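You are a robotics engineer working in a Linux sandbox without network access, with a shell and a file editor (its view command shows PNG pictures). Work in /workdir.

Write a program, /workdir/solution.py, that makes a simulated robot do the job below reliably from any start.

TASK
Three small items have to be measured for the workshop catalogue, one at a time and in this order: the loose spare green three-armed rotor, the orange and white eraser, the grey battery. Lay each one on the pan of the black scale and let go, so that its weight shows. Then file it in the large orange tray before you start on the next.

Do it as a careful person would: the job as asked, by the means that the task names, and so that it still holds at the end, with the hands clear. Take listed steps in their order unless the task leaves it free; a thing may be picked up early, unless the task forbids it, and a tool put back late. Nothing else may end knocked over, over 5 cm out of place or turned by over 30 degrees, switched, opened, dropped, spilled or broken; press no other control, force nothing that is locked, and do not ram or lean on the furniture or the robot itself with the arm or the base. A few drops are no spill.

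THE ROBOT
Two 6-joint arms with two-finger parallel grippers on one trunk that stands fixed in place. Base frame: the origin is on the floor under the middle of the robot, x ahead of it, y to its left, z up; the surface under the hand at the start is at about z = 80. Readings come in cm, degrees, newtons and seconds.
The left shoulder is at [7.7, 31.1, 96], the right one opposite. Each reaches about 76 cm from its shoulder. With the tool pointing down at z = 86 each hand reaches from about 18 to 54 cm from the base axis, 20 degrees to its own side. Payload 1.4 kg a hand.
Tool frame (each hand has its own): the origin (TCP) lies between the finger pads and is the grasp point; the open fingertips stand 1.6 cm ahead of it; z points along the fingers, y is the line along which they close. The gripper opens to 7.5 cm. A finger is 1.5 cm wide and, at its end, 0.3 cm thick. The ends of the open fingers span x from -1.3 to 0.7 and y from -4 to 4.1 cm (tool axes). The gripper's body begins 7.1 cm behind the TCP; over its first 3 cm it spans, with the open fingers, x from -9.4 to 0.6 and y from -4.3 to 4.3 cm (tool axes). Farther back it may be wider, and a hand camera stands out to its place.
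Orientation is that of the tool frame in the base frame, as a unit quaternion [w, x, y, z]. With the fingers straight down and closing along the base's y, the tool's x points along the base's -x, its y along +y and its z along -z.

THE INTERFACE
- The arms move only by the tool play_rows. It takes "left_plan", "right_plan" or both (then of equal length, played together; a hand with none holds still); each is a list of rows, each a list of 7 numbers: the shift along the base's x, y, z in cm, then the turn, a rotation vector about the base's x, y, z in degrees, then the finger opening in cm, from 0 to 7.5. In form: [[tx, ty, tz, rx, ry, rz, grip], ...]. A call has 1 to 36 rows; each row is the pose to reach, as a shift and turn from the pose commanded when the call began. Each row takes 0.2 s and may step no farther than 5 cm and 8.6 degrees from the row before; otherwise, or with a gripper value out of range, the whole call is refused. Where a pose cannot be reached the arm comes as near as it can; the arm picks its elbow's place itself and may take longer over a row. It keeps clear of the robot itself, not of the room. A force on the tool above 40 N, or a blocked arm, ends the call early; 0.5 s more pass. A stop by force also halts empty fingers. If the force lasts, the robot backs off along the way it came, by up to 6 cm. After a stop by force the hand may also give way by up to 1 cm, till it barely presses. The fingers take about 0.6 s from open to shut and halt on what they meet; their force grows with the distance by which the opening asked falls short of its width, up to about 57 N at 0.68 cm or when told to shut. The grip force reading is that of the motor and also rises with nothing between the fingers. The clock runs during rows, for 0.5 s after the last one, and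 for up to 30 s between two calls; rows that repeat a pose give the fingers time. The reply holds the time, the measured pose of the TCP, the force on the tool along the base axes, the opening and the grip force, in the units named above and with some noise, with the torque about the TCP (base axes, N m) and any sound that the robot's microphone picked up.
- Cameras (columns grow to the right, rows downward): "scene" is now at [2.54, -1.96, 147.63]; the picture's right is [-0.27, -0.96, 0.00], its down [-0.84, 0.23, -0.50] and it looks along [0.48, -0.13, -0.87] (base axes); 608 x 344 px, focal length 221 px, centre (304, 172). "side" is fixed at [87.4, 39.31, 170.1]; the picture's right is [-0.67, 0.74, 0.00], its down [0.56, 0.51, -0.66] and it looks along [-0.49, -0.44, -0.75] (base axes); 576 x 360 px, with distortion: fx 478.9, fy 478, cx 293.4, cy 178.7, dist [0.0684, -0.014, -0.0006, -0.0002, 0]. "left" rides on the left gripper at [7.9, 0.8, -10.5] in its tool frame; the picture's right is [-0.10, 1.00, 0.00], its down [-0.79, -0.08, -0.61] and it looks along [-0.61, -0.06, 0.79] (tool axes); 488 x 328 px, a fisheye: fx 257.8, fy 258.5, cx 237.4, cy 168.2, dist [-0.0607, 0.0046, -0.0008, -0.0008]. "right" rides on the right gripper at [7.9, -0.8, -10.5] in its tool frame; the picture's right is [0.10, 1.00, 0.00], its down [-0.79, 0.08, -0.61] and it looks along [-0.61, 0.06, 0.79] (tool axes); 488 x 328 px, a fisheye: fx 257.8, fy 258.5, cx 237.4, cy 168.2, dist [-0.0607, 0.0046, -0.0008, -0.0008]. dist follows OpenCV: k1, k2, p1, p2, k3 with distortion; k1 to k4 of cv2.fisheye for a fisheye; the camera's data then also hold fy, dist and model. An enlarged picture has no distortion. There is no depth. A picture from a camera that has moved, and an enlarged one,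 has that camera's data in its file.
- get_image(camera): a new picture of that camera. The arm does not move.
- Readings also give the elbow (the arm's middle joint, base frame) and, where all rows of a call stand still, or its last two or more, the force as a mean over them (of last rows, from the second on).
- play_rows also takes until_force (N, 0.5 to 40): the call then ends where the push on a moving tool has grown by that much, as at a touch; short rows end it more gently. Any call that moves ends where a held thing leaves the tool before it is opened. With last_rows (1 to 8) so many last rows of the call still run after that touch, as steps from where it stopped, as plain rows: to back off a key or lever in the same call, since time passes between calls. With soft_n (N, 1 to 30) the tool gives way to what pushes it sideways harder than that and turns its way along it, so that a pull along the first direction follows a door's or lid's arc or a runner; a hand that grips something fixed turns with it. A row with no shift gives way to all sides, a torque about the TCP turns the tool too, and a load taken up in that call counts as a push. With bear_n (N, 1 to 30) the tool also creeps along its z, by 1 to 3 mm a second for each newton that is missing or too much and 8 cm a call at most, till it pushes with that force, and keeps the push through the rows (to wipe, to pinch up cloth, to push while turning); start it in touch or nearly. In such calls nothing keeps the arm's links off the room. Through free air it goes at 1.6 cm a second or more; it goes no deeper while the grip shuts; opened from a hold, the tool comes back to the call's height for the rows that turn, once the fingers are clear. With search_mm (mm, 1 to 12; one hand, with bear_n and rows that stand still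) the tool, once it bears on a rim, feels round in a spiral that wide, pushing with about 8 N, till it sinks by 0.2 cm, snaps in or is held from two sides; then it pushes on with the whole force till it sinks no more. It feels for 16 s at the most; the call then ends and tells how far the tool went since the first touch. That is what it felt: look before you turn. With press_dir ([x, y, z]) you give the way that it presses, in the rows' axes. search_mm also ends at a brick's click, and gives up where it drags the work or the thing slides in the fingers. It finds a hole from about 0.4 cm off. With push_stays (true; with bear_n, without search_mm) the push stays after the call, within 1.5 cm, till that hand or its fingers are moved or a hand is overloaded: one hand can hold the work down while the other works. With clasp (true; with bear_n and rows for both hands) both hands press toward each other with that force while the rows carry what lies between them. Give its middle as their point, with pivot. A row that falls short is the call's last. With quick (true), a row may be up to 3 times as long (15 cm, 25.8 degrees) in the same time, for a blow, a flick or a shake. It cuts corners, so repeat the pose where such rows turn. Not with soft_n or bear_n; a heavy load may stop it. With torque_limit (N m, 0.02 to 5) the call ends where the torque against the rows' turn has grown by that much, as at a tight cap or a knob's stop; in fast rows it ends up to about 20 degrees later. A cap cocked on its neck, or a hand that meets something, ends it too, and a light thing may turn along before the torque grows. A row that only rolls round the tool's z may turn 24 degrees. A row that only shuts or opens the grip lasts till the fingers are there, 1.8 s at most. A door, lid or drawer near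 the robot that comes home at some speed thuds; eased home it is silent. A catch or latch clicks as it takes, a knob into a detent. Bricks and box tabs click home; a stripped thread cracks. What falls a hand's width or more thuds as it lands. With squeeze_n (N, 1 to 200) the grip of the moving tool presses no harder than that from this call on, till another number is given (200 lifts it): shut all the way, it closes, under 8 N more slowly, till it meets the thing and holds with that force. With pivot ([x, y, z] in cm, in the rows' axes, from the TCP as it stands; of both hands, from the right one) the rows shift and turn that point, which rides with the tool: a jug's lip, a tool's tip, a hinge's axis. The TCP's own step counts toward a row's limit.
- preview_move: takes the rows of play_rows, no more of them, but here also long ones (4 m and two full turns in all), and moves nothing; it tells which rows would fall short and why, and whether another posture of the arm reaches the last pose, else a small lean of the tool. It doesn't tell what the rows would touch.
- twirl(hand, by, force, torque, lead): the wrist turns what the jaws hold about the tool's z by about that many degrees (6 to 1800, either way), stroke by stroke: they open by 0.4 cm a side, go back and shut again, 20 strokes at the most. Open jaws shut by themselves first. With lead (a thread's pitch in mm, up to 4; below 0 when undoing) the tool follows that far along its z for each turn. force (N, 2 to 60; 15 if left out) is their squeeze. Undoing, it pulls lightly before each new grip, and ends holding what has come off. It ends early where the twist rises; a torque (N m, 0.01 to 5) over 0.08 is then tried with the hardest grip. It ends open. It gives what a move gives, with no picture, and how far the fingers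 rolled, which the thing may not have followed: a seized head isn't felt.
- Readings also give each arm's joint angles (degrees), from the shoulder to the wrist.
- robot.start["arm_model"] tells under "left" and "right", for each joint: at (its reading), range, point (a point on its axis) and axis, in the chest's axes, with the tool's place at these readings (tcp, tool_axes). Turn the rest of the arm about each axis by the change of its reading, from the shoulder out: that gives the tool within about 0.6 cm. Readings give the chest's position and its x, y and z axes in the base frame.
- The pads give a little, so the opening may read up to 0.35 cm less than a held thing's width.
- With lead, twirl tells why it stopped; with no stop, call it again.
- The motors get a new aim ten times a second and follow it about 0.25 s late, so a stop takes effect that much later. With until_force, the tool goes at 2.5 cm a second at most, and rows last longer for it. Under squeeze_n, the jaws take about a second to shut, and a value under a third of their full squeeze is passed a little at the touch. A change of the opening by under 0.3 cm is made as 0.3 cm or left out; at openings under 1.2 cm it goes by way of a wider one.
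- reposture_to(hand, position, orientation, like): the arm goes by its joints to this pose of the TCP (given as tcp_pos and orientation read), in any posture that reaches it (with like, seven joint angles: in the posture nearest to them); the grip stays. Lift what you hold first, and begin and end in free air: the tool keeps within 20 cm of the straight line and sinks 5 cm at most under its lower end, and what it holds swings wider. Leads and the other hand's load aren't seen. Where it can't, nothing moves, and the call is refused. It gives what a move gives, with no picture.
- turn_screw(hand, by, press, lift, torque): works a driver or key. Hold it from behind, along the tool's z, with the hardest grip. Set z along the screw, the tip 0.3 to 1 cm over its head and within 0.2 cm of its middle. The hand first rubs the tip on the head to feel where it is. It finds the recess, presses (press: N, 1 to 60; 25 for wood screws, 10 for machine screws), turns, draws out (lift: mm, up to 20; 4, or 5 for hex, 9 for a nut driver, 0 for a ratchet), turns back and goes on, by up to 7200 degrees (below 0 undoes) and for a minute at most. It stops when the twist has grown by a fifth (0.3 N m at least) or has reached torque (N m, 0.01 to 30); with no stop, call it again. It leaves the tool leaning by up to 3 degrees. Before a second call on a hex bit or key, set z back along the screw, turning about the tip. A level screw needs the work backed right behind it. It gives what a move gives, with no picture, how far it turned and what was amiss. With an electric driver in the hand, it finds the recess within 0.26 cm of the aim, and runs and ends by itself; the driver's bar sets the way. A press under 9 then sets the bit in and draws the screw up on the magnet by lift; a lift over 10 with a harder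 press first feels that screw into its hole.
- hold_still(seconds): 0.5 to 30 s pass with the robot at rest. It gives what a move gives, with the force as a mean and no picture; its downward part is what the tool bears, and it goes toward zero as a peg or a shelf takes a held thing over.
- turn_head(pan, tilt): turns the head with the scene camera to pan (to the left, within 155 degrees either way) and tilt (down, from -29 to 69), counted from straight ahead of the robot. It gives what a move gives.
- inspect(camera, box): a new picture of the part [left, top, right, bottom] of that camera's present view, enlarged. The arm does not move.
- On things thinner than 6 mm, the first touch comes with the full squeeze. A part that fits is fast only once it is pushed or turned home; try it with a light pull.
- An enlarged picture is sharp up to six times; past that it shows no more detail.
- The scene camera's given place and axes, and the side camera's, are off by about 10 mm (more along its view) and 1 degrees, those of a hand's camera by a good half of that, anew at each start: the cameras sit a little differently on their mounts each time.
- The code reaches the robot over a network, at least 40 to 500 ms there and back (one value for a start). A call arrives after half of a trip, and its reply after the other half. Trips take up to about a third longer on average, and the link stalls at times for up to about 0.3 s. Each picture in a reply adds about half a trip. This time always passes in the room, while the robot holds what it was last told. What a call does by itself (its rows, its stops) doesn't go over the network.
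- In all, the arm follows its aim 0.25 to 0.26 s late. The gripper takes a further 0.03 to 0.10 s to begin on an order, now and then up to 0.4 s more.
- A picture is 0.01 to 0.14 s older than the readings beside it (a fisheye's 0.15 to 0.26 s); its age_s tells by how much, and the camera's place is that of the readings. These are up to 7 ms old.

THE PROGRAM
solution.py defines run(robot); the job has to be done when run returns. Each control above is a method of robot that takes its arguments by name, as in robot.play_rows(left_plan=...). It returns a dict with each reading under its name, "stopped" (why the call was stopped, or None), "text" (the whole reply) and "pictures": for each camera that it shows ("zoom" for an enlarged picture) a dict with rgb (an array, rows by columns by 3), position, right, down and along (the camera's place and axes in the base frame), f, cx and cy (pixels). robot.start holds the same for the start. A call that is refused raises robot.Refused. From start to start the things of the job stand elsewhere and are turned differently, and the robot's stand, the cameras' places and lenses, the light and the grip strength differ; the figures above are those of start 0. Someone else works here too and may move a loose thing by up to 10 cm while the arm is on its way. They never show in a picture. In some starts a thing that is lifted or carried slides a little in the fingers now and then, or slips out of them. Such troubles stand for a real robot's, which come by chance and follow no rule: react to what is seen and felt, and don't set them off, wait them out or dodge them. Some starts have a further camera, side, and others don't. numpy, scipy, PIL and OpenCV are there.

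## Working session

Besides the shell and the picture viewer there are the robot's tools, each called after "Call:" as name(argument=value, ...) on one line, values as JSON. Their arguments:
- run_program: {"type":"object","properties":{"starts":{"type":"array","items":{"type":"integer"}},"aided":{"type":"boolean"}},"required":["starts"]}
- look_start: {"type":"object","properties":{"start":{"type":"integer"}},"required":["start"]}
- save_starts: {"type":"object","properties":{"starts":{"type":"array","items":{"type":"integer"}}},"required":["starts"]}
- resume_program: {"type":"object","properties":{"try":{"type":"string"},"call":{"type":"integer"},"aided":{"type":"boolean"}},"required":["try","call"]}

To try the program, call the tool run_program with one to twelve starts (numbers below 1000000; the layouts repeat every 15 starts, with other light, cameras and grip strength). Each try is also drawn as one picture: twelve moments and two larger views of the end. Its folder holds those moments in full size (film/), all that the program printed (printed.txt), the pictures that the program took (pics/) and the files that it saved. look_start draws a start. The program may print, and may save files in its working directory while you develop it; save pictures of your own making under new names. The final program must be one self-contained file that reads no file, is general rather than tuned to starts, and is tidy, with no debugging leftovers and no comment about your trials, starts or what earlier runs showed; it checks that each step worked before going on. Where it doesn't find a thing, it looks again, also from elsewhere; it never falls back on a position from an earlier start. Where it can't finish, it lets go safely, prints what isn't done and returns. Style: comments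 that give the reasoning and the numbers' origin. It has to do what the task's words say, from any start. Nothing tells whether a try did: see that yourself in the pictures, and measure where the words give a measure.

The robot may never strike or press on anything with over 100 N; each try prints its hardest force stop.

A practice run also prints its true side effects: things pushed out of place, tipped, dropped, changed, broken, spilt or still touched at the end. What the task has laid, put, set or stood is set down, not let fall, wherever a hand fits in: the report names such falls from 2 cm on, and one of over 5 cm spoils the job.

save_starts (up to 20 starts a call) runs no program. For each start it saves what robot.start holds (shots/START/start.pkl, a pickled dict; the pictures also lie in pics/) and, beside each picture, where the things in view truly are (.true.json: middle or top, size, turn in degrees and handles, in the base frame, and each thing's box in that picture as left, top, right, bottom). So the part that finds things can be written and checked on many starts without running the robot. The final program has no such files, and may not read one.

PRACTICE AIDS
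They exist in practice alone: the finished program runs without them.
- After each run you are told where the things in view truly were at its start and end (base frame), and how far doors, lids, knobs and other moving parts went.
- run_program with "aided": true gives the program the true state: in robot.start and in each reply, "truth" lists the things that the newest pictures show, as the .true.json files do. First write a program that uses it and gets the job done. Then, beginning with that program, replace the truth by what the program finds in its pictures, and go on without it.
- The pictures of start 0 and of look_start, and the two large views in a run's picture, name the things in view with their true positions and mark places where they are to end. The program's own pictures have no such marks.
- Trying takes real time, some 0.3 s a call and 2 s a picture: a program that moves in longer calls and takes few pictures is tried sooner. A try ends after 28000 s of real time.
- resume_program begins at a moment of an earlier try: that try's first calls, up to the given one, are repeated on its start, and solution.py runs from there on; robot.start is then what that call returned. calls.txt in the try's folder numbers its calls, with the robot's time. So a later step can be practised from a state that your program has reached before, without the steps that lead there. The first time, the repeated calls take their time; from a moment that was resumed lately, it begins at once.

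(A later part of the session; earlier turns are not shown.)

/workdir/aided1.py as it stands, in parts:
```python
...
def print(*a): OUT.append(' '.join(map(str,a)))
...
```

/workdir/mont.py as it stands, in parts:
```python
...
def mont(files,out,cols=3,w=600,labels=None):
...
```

View /workdir/v/a.png

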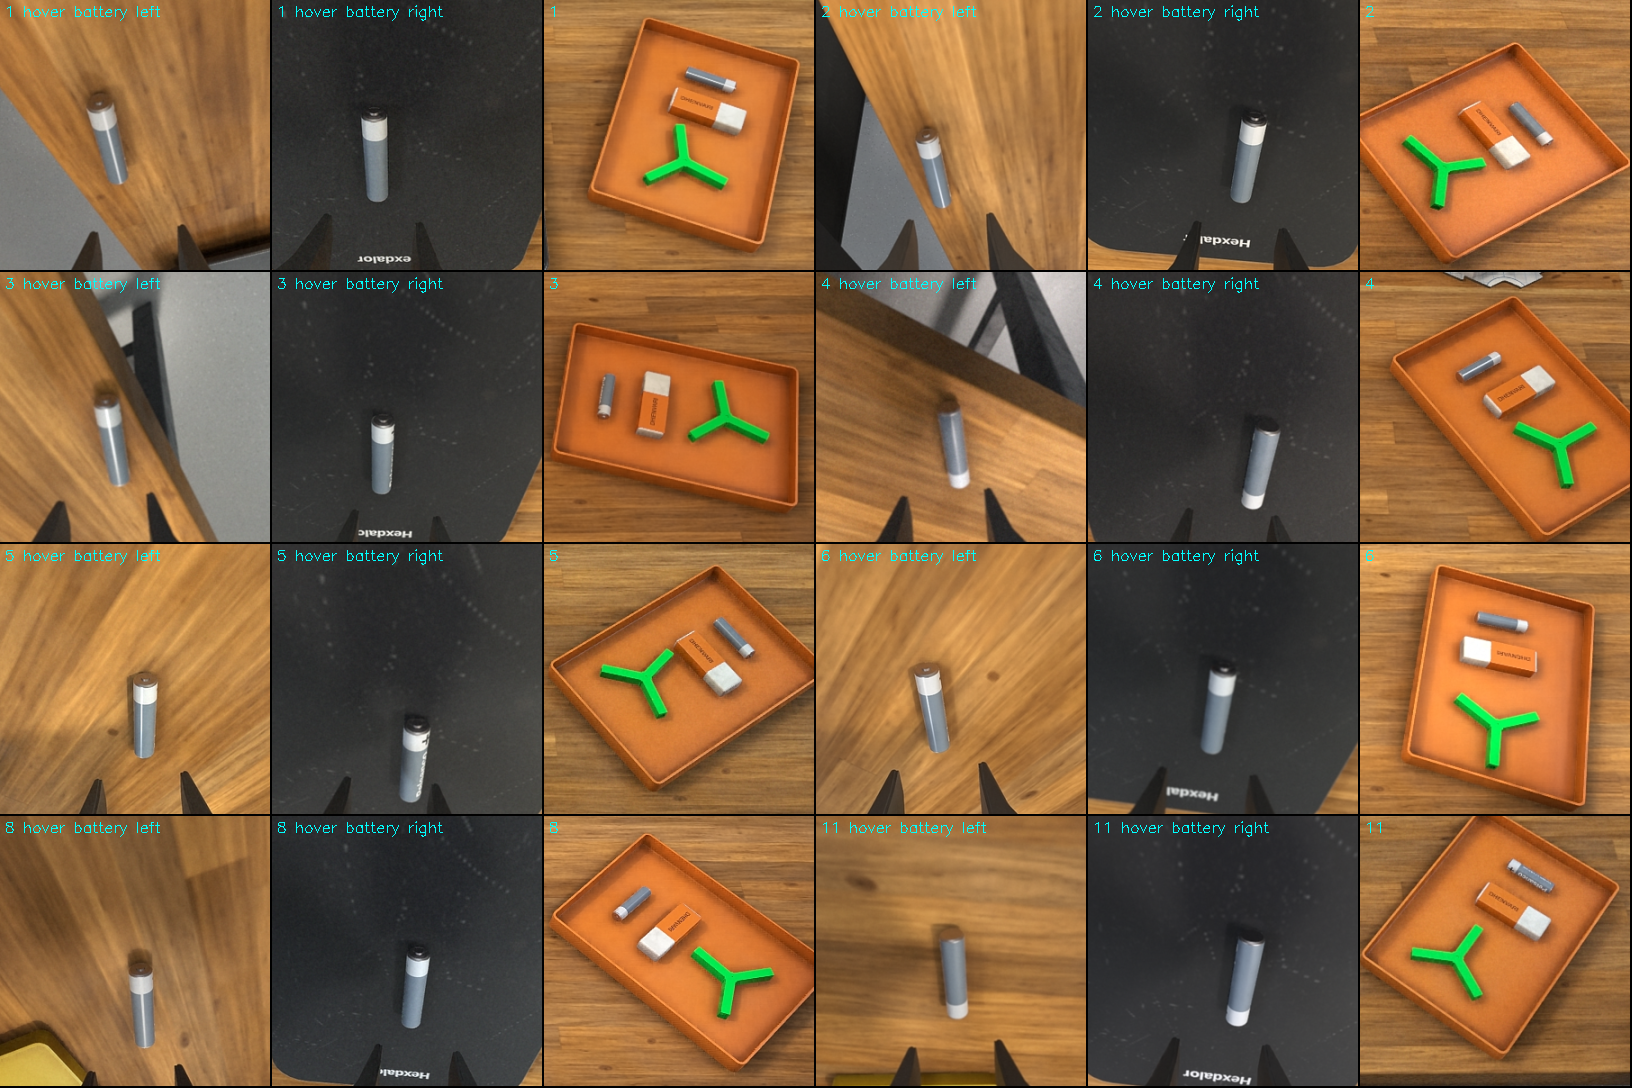

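```bash
cd /workdir && ls && cat aided1.py
```

```text
aided1.py
ana.py
kin.py
mont.py
pics
runs
shots
solution.py
start0
summ.py
v
import numpy as np, pickle
from scipy.spatial.transform import Rotation
BENCH=80.0
OUT=[]
def print(*a): OUT.append(' '.join(map(str,a)))
TIP=np.array([-0.1,0,1.6])
def unit(deg): a=np.radians(deg); return np.array([np.cos(a),np.sin(a)])
def wrap(a): return (a+180)%360-180
def turn(axis,deg): return Rotation.from_rotvec(np.radians(deg)*np.asarray(axis,float)).as_matrix()
def attitude(yaw,lean): return turn([0,0,1],yaw)@turn([0,1,0],180-lean)
class Arm:
    def __init__(s,job,side):
        s.job,s.side=job,side; st=job.robot.start; m=st['arm_model'][side]
        k=[i for i,(a,b) in enumerate(m['range']) if b>a]
        C=np.array(st['chest axes']); o=np.array(st['chest position'])
        s.at=np.array(m['at'])[k]; s.range=np.array(m['range'])[k]
        s.points=o+np.array(m['point'])[k]@C; s.axes=np.array(m['axis'])[k]@C
        s.axes/=np.linalg.norm(s.axes,axis=1)[:,None]
        s.tcp0=o+np.array(m['tcp'])@C; s.R0=(np.array(m['tool_axes'])@C).T
        s.opening=st[side+'_gripper_width']; s.out=1 if side=='left' else -1
        s.cache={}
    def fk(s,q):
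        R=np.eye(3);t=np.zeros(3);P=[];A=[]
        for Rj,p,a in zip(Rotation.from_rotvec(s.axes*np.radians(q-s.at)[:,None]).as_matrix(),s.points,s.axes):
            P.append(R@p+t);A.append(R@a);t=t+R@(p-Rj@p);R=R@Rj
        return R@s.tcp0+t,R@s.R0,np.array(P),np.array(A)
    def radial(s,xy): d=np.asarray(xy)[:2]-s.points[0,:2]; return np.degrees(np.arctan2(d[1],d[0]))
    def reaches(s,xy,z,yaw,lean):
        key=(round(xy[0],1),round(xy[1],1),round(z,1),round(wrap(yaw)),lean)
        if key not in s.cache: s.cache[key]=s._reaches(xy,z,yaw,lean)
        return s.cache[key]
    def _reaches(s,xy,z,yaw,lean):
        if abs(wrap(yaw-s.radial(xy)))>112 or np.linalg.norm(xy-s.points[0,:2])>66: return False
        R=attitude(yaw,lean); p=np.r_[xy,z]-R@TIP
        q=s.at.copy(); q[0]+=(s.radial(xy)-s.radial(s.points[3]))*s.axes[0,2]
        q[5]=0
        lo,hi=s.range[:,0]+[5,5,20,4,5,8],s.range[:,1]-[5,5,5,4,5,8]
        for _ in range(14):
            pp,RR,P,A=s.fk(q)
            e=np.r_[p-pp,20*Rotation.from_matrix(R@RR.T).as_rotvec()]
            if np.linalg.norm(e)<0.15: return q[2]
            J=np.vstack([np.cross(A,pp-P).T,20*A.T])
            dq=np.degrees(np.linalg.solve(J.T@J+0.5*np.eye(6),J.T@e))
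            q=np.clip(q+dq*min(1,40/np.abs(dq).max()),lo,hi)
        return False
    def tool(s):
        r=s.job.reading; w,x,y,z=r[s.side+'_orientation']
        return np.array(r[s.side+'_tcp_pos']),Rotation.from_quat([x,y,z,w]).as_matrix()
    def tip(s): p,R=s.tool(); return p+R@TIP
    def angles(s):
        p,R=s.tool(); yaw=np.degrees(np.arctan2(-R[0,1],R[1,1])); rad=s.radial(p)
        return rad+wrap(yaw-rad),np.degrees(np.arctan2(R[:2,2]@unit(yaw),-R[2,2]))
    def width(s): return s.job.reading[s.side+'_gripper_width']
    def play(s,rows,**kw):
        r=s.job.robot.play_rows(**{s.side+'_plan':[[*map(float,x),float(s.opening)] for x in rows]},**kw)
        s.job.reading=r; s.job.trace.append((rows[-1],s.side,s.opening,{k:v for k,v in r.items() if k not in('pictures',)}))
        if r['stopped']: print('   STOP',r['stopped'])
        return r
    def go(s,goal,yaw,lean,step=3.5):
        goal=np.array(goal,float); rad=s.radial(goal); yaw=rad+wrap(yaw-rad)
        while True:
            p0,R0=s.tool(); t0=s.tip(); y0,l0=s.angles()
            n=int(max(np.linalg.norm(goal-t0)/step,abs(yaw-y0)/6,abs(lean-l0)/3))+2
            rows=[]
            for i in range(1,min(n,24)+1):
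                f=i/n; R=attitude(y0+f*(yaw-y0),l0+f*(lean-l0))
                rows.append([*(t0+f*(goal-t0)-R@TIP-p0),*Rotation.from_matrix(R@R0.T).as_rotvec(degrees=True)])
            r=s.play(rows)
            if r['stopped'] or n<=24: break
        s.job.dbg('go',goal,s.tip())
        return not r['stopped']
    def shift(s,d,n=2):
        d=np.array(d,float); n=max(n,int(np.linalg.norm(d)/1.0)+1)
        return s.play([[*(d*(i+1)/n),0,0,0] for i in range(n)])
    def descend(s,xy,z):
        while s.tip()[2]-z>0.25:
            t=s.tip(); s.shift([*(xy-t[:2]),max(z-t[2],-1.5)]); s.job.dbg('desc',np.r_[xy,z],s.tip())
    def land(s,xy,z):
        lag=0
        for k in range(16):
            t=s.tip(); across=unit(s.radial(t)+90)
            s.shift([*(across*np.clip((xy-t[:2])@across,-.3,.3)*(lag==0)),-0.4]); d=t[2]-s.tip()[2]
            lag=0 if d>0.25 else lag+0.4-d
            s.job.dbg('land %.2f F%s el %s'%(d,s.job.reading[s.side+'_wrist_force'],s.job.reading[s.side+'_joint angles'][3]),np.r_[xy,z],s.tip())
            if lag>(0.6 if s.tip()[2]<z+0.9 else 2.0): break
        s.shift([0,0,lag+0.4]); s.job.dbg('relieve F%s'%s.job.reading[s.side+'_wrist_force'],np.r_[xy,z],s.tip())
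    def grip(s,w,**kw):
        s.opening=w; s.play([[0]*6],**kw)
    def park(s):
        t=s.tip(); y,l=s.angles()
        if t[2]<BENCH+7: s.go([*t[:2],BENCH+8],y,l,2)
        s.go([26,52*s.out,BENCH+16],20*s.out,15,4)
ITEMS={'rotor':('spare printed rotor without magnets',0.75),'eraser':('eraser',2.2),'battery':('grey battery',1.0)}
class Job:
    def __init__(s,robot):
        s.robot=robot; s.reading=robot.start; s.arms=[Arm(s,'left'),Arm(s,'right')]; s.data=[]; s.trace=[]; s.lines=[]
    def dbg(s,tag,goal,tip): s.lines.append('%6.1f %s goal %s err %s'%(s.reading['time'],tag,np.round(goal,1),np.round(tip-goal,2)))
    def truth(s,name,key='centre'):
        for t in s.reading['truth']:
            if t['name']==name and key in t: return np.array(t[key]),t['yaw']
    def item(s,k):
        c,y=s.truth(ITEMS[k][0])
        return c,(y+180 if k=='rotor' else y)
    def keep(s,tag,r):
        s.data.append(dict(tag=tag,pic=next(iter(r['pictures'].values())),truth=r['truth'],reading={k:v for k,v in s.reading.items() if k not in('truth','pictures','text')}))
    def scene(s,tag,p,half):
        P=s.head; d=np.array(p)-P['position']; u=P['cx']+P['f']*(d@P['right'])/(d@P['along']); v=P['cy']+P['f']*(d@P['down'])/(d@P['along'])
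        w=P['f']*half/(d@P['along']); h=w*344/608
        s.keep(tag,s.robot.inspect(camera='scene',box=[int(max(0,u-w)),int(max(0,v-h)),int(min(608,u+w)),int(min(344,v+h))]))
    def hand(s,tag,arm): s.keep(tag+' '+arm.side,s.robot.inspect(camera=arm.side,box=[120,10,356,246]))
    def grasps(s,k,c,y):
        if k=='rotor': return [(y+a+b,2.0*(1 if b==0 else -1),a+b) for a in(0,120,240) for b in(0,180)]
        return [(y+b,0,b) for b in(0,180)]
    def carry(s,k,arm,z0,z1,spots):
        c,y=s.item(k); best=None
        for lean in (15,20,25,30,35):
            for gy,off,rel in s.grasps(k,c,y):
                g=c[:2]+off*unit(gy)
                e0=arm.reaches(g,z0+4.5,gy,lean)
                if not e0: continue
                for cost,xy,iy in spots:
                    py=iy+rel; p=xy+off*unit(py)
                    cost+=max(0,50-e0)/10+lean/10+abs(wrap(gy-arm.radial(g)))/90+abs(wrap(py-arm.radial(p)))/90
                    if best and cost>=best[0]: continue
                    e1=arm.reaches(p,BENCH+4.5,py,lean)
                    cost+=max(0,50-e1)/10
                    if e1 and (not best or cost<best[0]): best=(cost,lean,gy,off,rel,p,py)
        print(k,arm.side,'plan',best)
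        _,lean,gy,off,rel,p,py=best
        w=ITEMS[k][1]
        for attempt in range(5):
            c,y=s.item(k); gy=y+rel; g=c[:2]+off*unit(gy)
            arm.opening=w+2.0
            arm.go([*g,z0+7],gy,lean); arm.go([*g,z0+4.5],gy,lean)
            s.hand('hover '+k,arm)
            c2,y2=s.item(k)
            if np.linalg.norm(c2-c)<0.3: break
            print('MOVED',k,c,y,c2,y2)
        arm.descend(g,z0+2.0); s.hand('low '+k,arm)
        arm.land(g,z0); s.hand('down '+k,arm)
        print('  landed',np.round(arm.tip()-np.r_[g,z0],2),'item moved',np.round(s.item(k)[0]-c,1))
        arm.grip(0,squeeze_n=25)
        print('  width',arm.width(),'item-tip',np.round(s.item(k)[0]-arm.tip(),2),'yaw err',round(wrap(s.item(k)[1]+rel-arm.angles()[0]),1))
        arm.shift([0,0,BENCH+4.5-z0],4)
        print('  lifted tip z %.2f'%arm.tip()[2],'item',s.item(k)[0],arm.width())
        s.hand('held '+k,arm)
        ok=arm.go([*p,BENCH+4.2],py,lean,2)
        tl=[t['tilt'] for t in s.reading['truth'] if t['name']==ITEMS[k][0]]
        print('  carried',ok,arm.width(),'item-tip',np.round(s.item(k)[0]-arm.tip(),2),'tilt',tl,'yaw err',round(wrap(s.item(k)[1]+rel-arm.angles()[0]),1))
        s.scene('arm over '+k,[*p,z1],24); s.keep('fish '+k,s.robot.get_image(camera=arm.side))
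        if arm.width()<0.5*w or not ok:
            arm.grip(w+2); arm.park(); print('  LOST',s.item(k)); return False
        arm.go([*p,BENCH+4.2],py,lean,2); arm.descend(p,z1+1.8); arm.land(p,z1)
        a=s.item(k)[0]; print('  set',np.round(arm.tip()-np.r_[p,z1],2),a)
        arm.grip(w+1.6); b=s.item(k)[0]; arm.shift([0,0,4],4); c=s.item(k)[0]; arm.park()
        print('  released',b,c,s.item(k)[0])
        return True
    def run(s):
        for a in s.arms: a.park()
        s.robot.turn_head(pan=0,tilt=60); r=s.robot.get_image(camera='scene'); s.head=r['pictures']['scene']; s.keep('scene',r)
        for y in (25,-5,-35): s.scene('tile',[42,y,BENCH],34)
        L,R=s.arms
        for n,k in enumerate(ITEMS):
            for tries in range(3):
                pan,_=s.truth('bench scale pan','top')
                if n: s.scene('tile',[*s.item(k)[0]],34)
                spots=[(np.hypot(dx,dy)*.5+(abs(np.sin(np.radians(a)))*2 if k=='battery' else 0),pan[:2]+[dx,dy],a) for dx in(0,-1.2,-2.4) for dy in(0,1.2,2.4,-1.2) for a in range(0,360,20)]
                spots.sort(key=lambda x:x[0])
                if s.carry(k,L,s.item(k)[0][2]-.5 if tries else BENCH,pan[2],spots): break
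            s.scene('on pan '+k,pan,24)
            for tries in range(3):
                tray,ty=s.truth('orange block tray','top')
                if unit(ty)[0]>0: ty+=180
                xy=tray[:2]+unit(ty)*[4.3,-2,-6][n]
                spots=[(0,xy,a) for a in (range(0,360,20) if k=='rotor' else (ty+90,ty-90))]
                spots+=[(5,tray[:2]+unit(ty+90)*(-3.5,3.5)[n%2],a) for a in range(0,360,20)]
                if s.carry(k,R,s.item(k)[0][2]-.5 if tries else pan[2],tray[2],spots): break
            s.scene('in tray '+k,tray,24)
def run(robot):
    j=Job(robot)
    try: j.run()
    finally:
        pickle.dump(j.data,open('data.pkl','wb')); open('moves.txt','w').write('\n'.join(j.lines))
        open('out.txt','w').write('\n'.join(OUT)); pickle.dump(j.trace,open('trace.pkl','wb'))
```

```bash
cd /workdir && cat mont.py && ls runs && ls runs/006_start1 && nproc && python3 -c "import cv2, numpy, scipy; print(cv2.__version__, numpy.__version__, scipy.__version__)"
```

```text
import sys,cv2,numpy as np,os
def mont(files,out,cols=3,w=600,labels=None):
    ims=[]
    for i,f in enumerate(files):
        im=cv2.imread(f) if isinstance(f,str) else f
        s=w/im.shape[1]; im=cv2.resize(im,None,fx=s,fy=s,interpolation=cv2.INTER_AREA if s<1 else cv2.INTER_CUBIC)
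        lab=labels[i] if labels else (os.path.basename(f) if isinstance(f,str) else str(i))
        cv2.putText(im,lab,(4,16),0,0.5,(255,255,0),1)
        ims.append(im)
    h=max(i.shape[0] for i in ims)
    ims=[cv2.copyMakeBorder(i,0,h-i.shape[0]+2,0,w-i.shape[1]+2,0) for i in ims]
    while len(ims)%cols: ims.append(np.zeros_like(ims[0]))
    cv2.imwrite(out,np.vstack([np.hstack(ims[i:i+cols]) for i in range(0,len(ims),cols)]))
if __name__=='__main__':
    mont(sys.argv[4:],sys.argv[1],int(sys.argv[2]),int(sys.argv[3]))
002_start0
003_start2
003_start3
003_start4
004_start2
004_start3
004_start4
005_start0
005_start7
006_start1
006_start11
006_start14
006_start2
006_start3
006_start4
006_start5
006_start6
006_start8
006_start9
calls.txt
data.pkl
film
film.png
moves.txt
out.txt
pics
printed.txt
solution.py
trace.pkl
2
4.12.0 2.3.5 1.16.1
```

```bash
cd /workdir && cat > ld.py <<'E'
import pickle,glob,numpy as np,cv2
RUNS=sorted(glob.glob('/workdir/runs/005_start*')+glob.glob('/workdir/runs/006_start*'),key=lambda s:int(s.split('start')[1]))
def load(r): return pickle.load(open(r+'/data.pkl','rb'))
E
python3 -c "
from ld import *
for r in RUNS:
    try: d=load(r)
    except Exception as e: print(r,e); continue
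    print(r,len(d))
d=load(RUNS[1])
print([x['tag'] for x in d])
print({k:(v if k!='rgb' else v.shape) for k,v in d[1]['pic'].items()})
print(d[1]['truth'])
"
```

```text
/workdir/runs/005_start0 48
/workdir/runs/006_start1 48
/workdir/runs/006_start2 48
/workdir/runs/006_start3 54
/workdir/runs/006_start4 54
/workdir/runs/006_start5 54
/workdir/runs/006_start6 56
/workdir/runs/005_start7 28
/workdir/runs/006_start8 50
/workdir/runs/006_start9 60
/workdir/runs/006_start11 48
/workdir/runs/006_start14 0
['scene', 'tile', 'tile', 'tile', 'hover rotor left', 'low rotor left', 'down rotor left', 'held rotor left', 'arm over rotor', 'fish rotor', 'on pan rotor', 'hover rotor right', 'low rotor right', 'down rotor right', 'held rotor right', 'arm over rotor', 'fish rotor', 'in tray rotor', 'tile', 'hover eraser left', 'low eraser left', 'down eraser left', 'held eraser left', 'arm over eraser', 'fish eraser', 'on pan eraser', 'hover eraser right', 'low eraser right', 'down eraser right', 'held eraser right', 'arm over eraser', 'fish eraser', 'in tray eraser', 'tile', 'hover battery left', 'low battery left', 'down battery left', 'held battery left', 'arm over battery', 'fish battery', 'on pan battery', 'hover battery right', 'low battery right', 'down battery right', 'held battery right', 'arm over battery', 'fish battery', 'in tray battery']
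{'position': array([  2.81,   0.  , 147.65]), 'right': array([ 7.e-04, -1.e+00,  0.e+00]), 'down': array([-8.664e-01, -6.000e-04, -4.993e-01]), 'along': array([ 4.993e-01,  3.000e-04, -8.664e-01]), 'f': 698.2, 'cx': 529.2, 'cy': 174.8, 'age_s': 0.037, 'rgb': (344, 608, 3)}
[{'name': 'spare printed rotor without magnets', 'centre': [50.5, 24.5, 80.5], 'size': [6.0, 6.8, 0.9], 'yaw': -8.0, 'tilt': 0, 'foot_top_z': [80.0, 80.9]}, {'name': 'bench scale pan', 'top': [47.3, -6.0, 81.8], 'size': [14.6, 14.0], 'yaw': -90.0}, {'name': 'orange block tray', 'top': [50.0, -28.5, 80.2], 'size': [19.4, 13.4], 'yaw': 159.0}, {'name': 'eraser', 'centre': [53.3, 12.5, 80.6], 'size': [6.2, 2.2, 1.2], 'yaw': 143.0, 'tilt': 0, 'foot_top_z': [80.0, 81.2]}, {'name': 'grey battery', 'centre': [35.9, 14.3, 80.5], 'size': [4.4, 1.0, 1.0], 'yaw': 79.0, 'tilt': 0, 'foot_top_z': [80.0, 81.0]}, {'name': 'pencil', 'centre': [57.8, 49.5, 80.4], 'size': [17.2, 0.8, 0.8], 'yaw': -85.0, 'tilt': 0, 'foot_top_z': [80.0, 80.8]}, {'name': 'orange block tray', 'centre': [50.0, -28.5, 80.8], 'size': [20.0, 14.0, 1.6], 'yaw': 159.0, 'tilt': 0, 'foot_top_z': [80.0, 81.6]}, {'name': 'bench scale tare button', 'centre': [36.9, -11.5, 81.9], 'handles': [[36.9, -11.5, 82.1]], 'moves': 'slides', 'axis': [0.0, 0.0, -1.0], 'now': -0.0, 'shut_open': [0.0, 0.2]}]
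```

```bash
cd /workdir && python3 -c "
from ld import *
from mont import mont
ims=[];lab=[]
for r in RUNS:
    d=load(r)
    if len(d)<2: continue
    ims.append(d[1]['pic']['rgb'][...,::-1].copy()); lab.append(r.split('_')[-1])
mont(ims,'v/t.png',3,608,lab)
"
```

```text
(no output)
```

View /workdir/v/t.png

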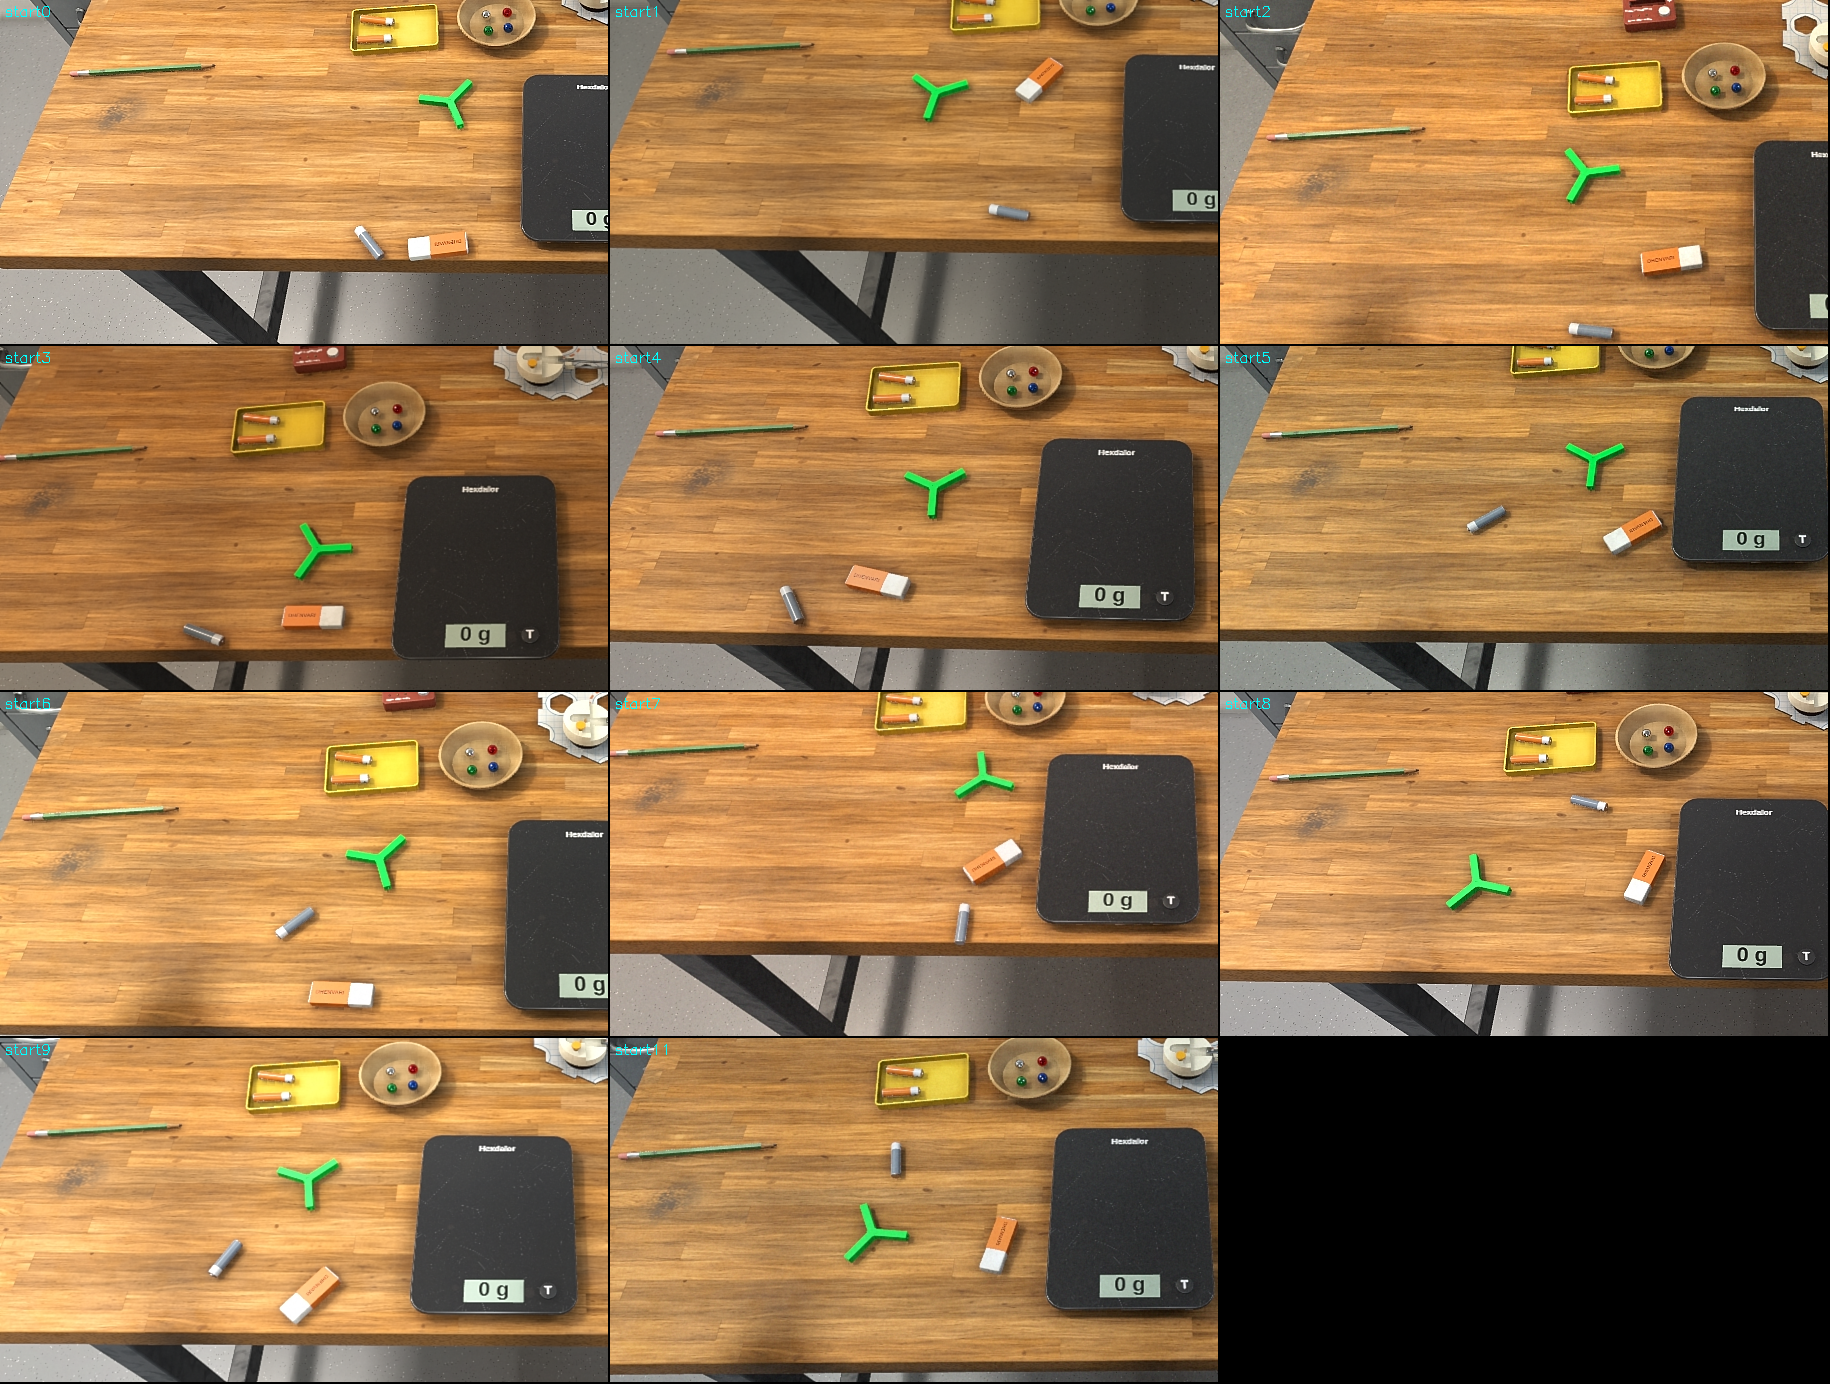

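```bash
cd /workdir && python3 -c "
from ld import *
from mont import mont
ims=[];lab=[]
for r in [RUNS[3],RUNS[9]]:
    d=load(r)
    seen=set()
    for x in d:
        if x['tag'].split()[0] in ('hover','down') and x['tag'] not in seen:
            seen.add(x['tag'])
            ims.append(x['pic']['rgb'][...,::-1].copy()); lab.append(r.split('_')[-1]+' '+x['tag'])
mont(ims,'v/t.png',6,310,lab)
"
```

```text
(no output)
```

View /workdir/v/t.png

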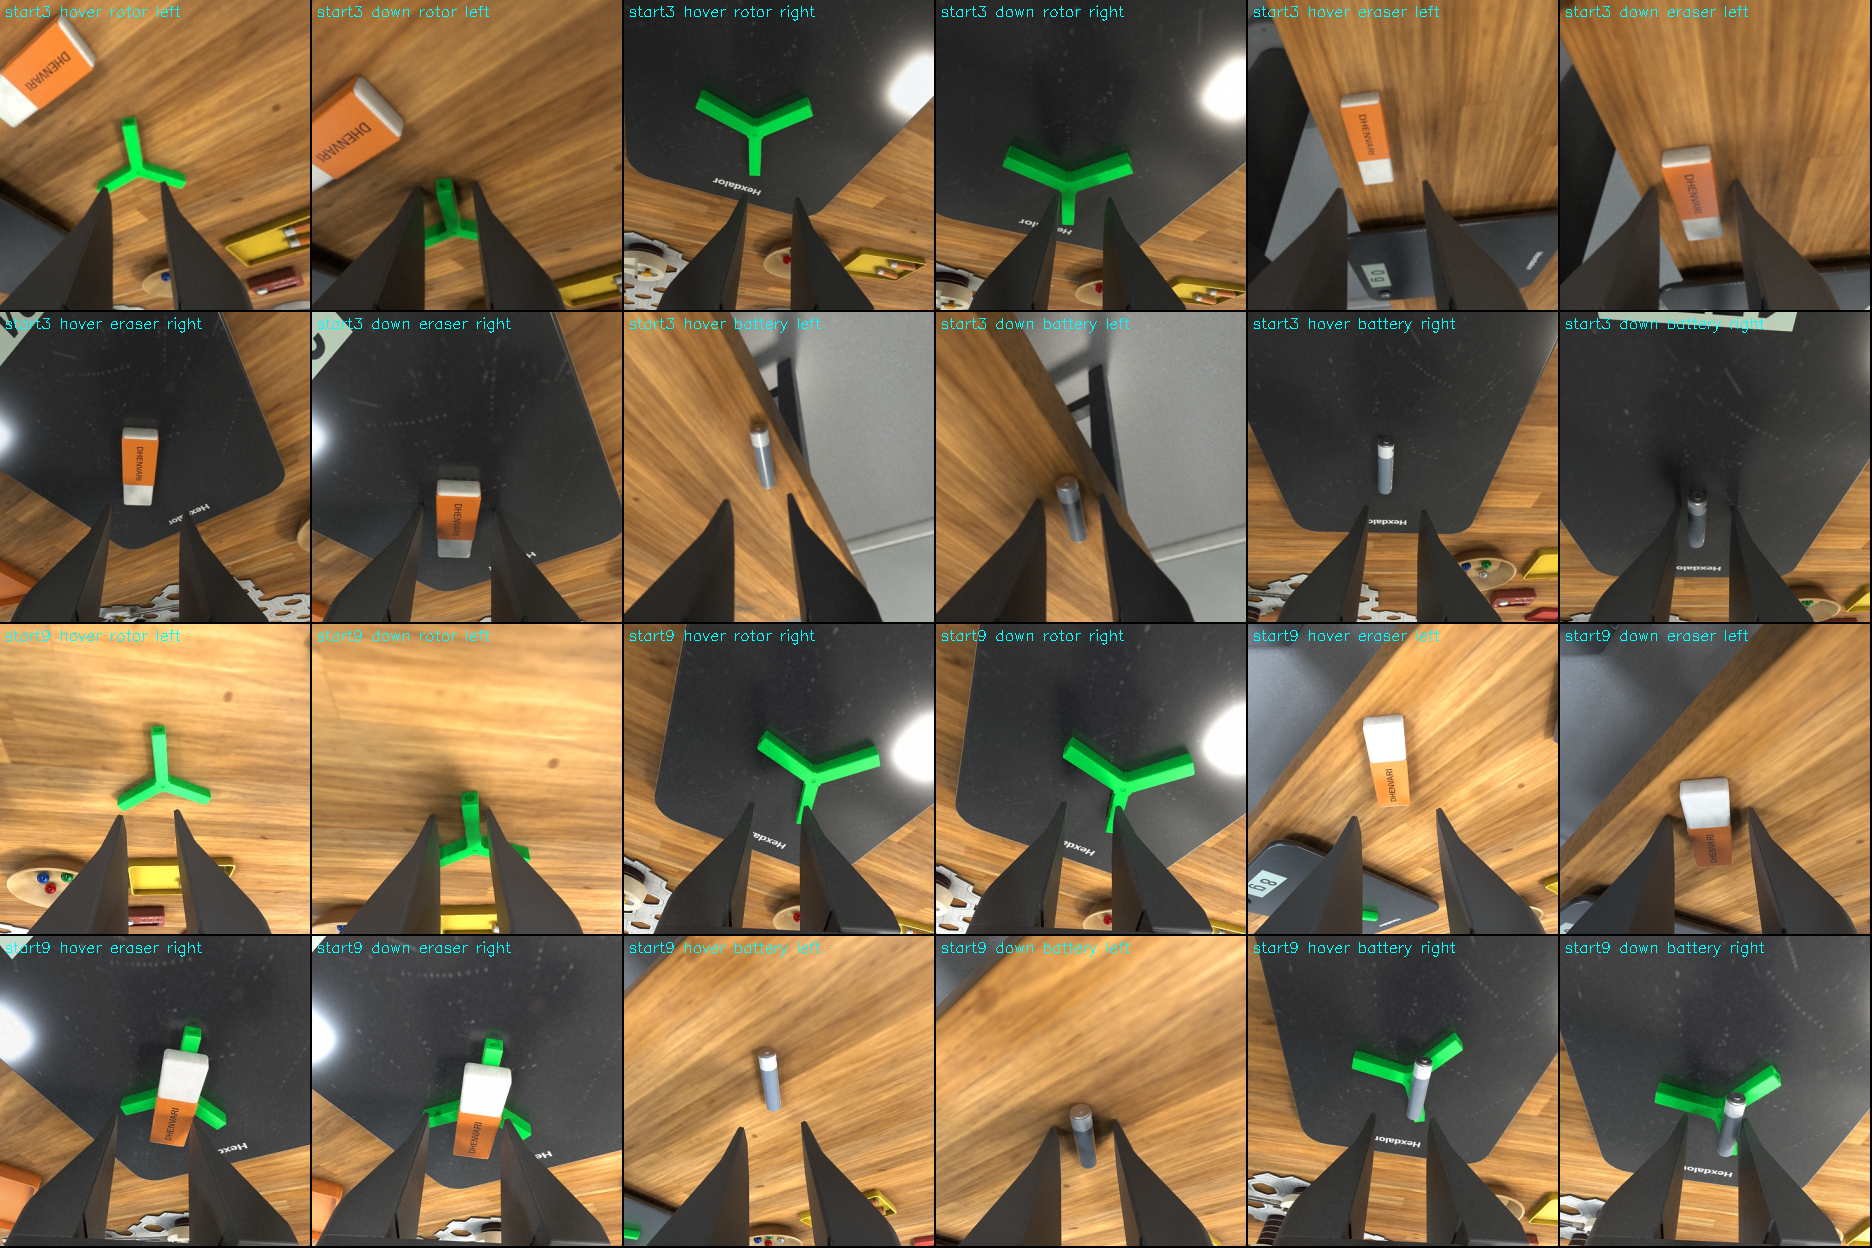

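```bash
cd /workdir && python3 -c "
from ld import *
from mont import mont
ims=[];lab=[]
for r in [RUNS[0],RUNS[1],RUNS[4],RUNS[8]]:
    d=load(r)
    for x in d:
        if x['tag'].startswith('arm over'):
            ims.append(x['pic']['rgb'][...,::-1].copy()); lab.append(r.split('_')[-1]+' '+x['tag'])
mont(ims[:24],'v/t.png',4,460,lab)
"
```

```text
(no output)
```

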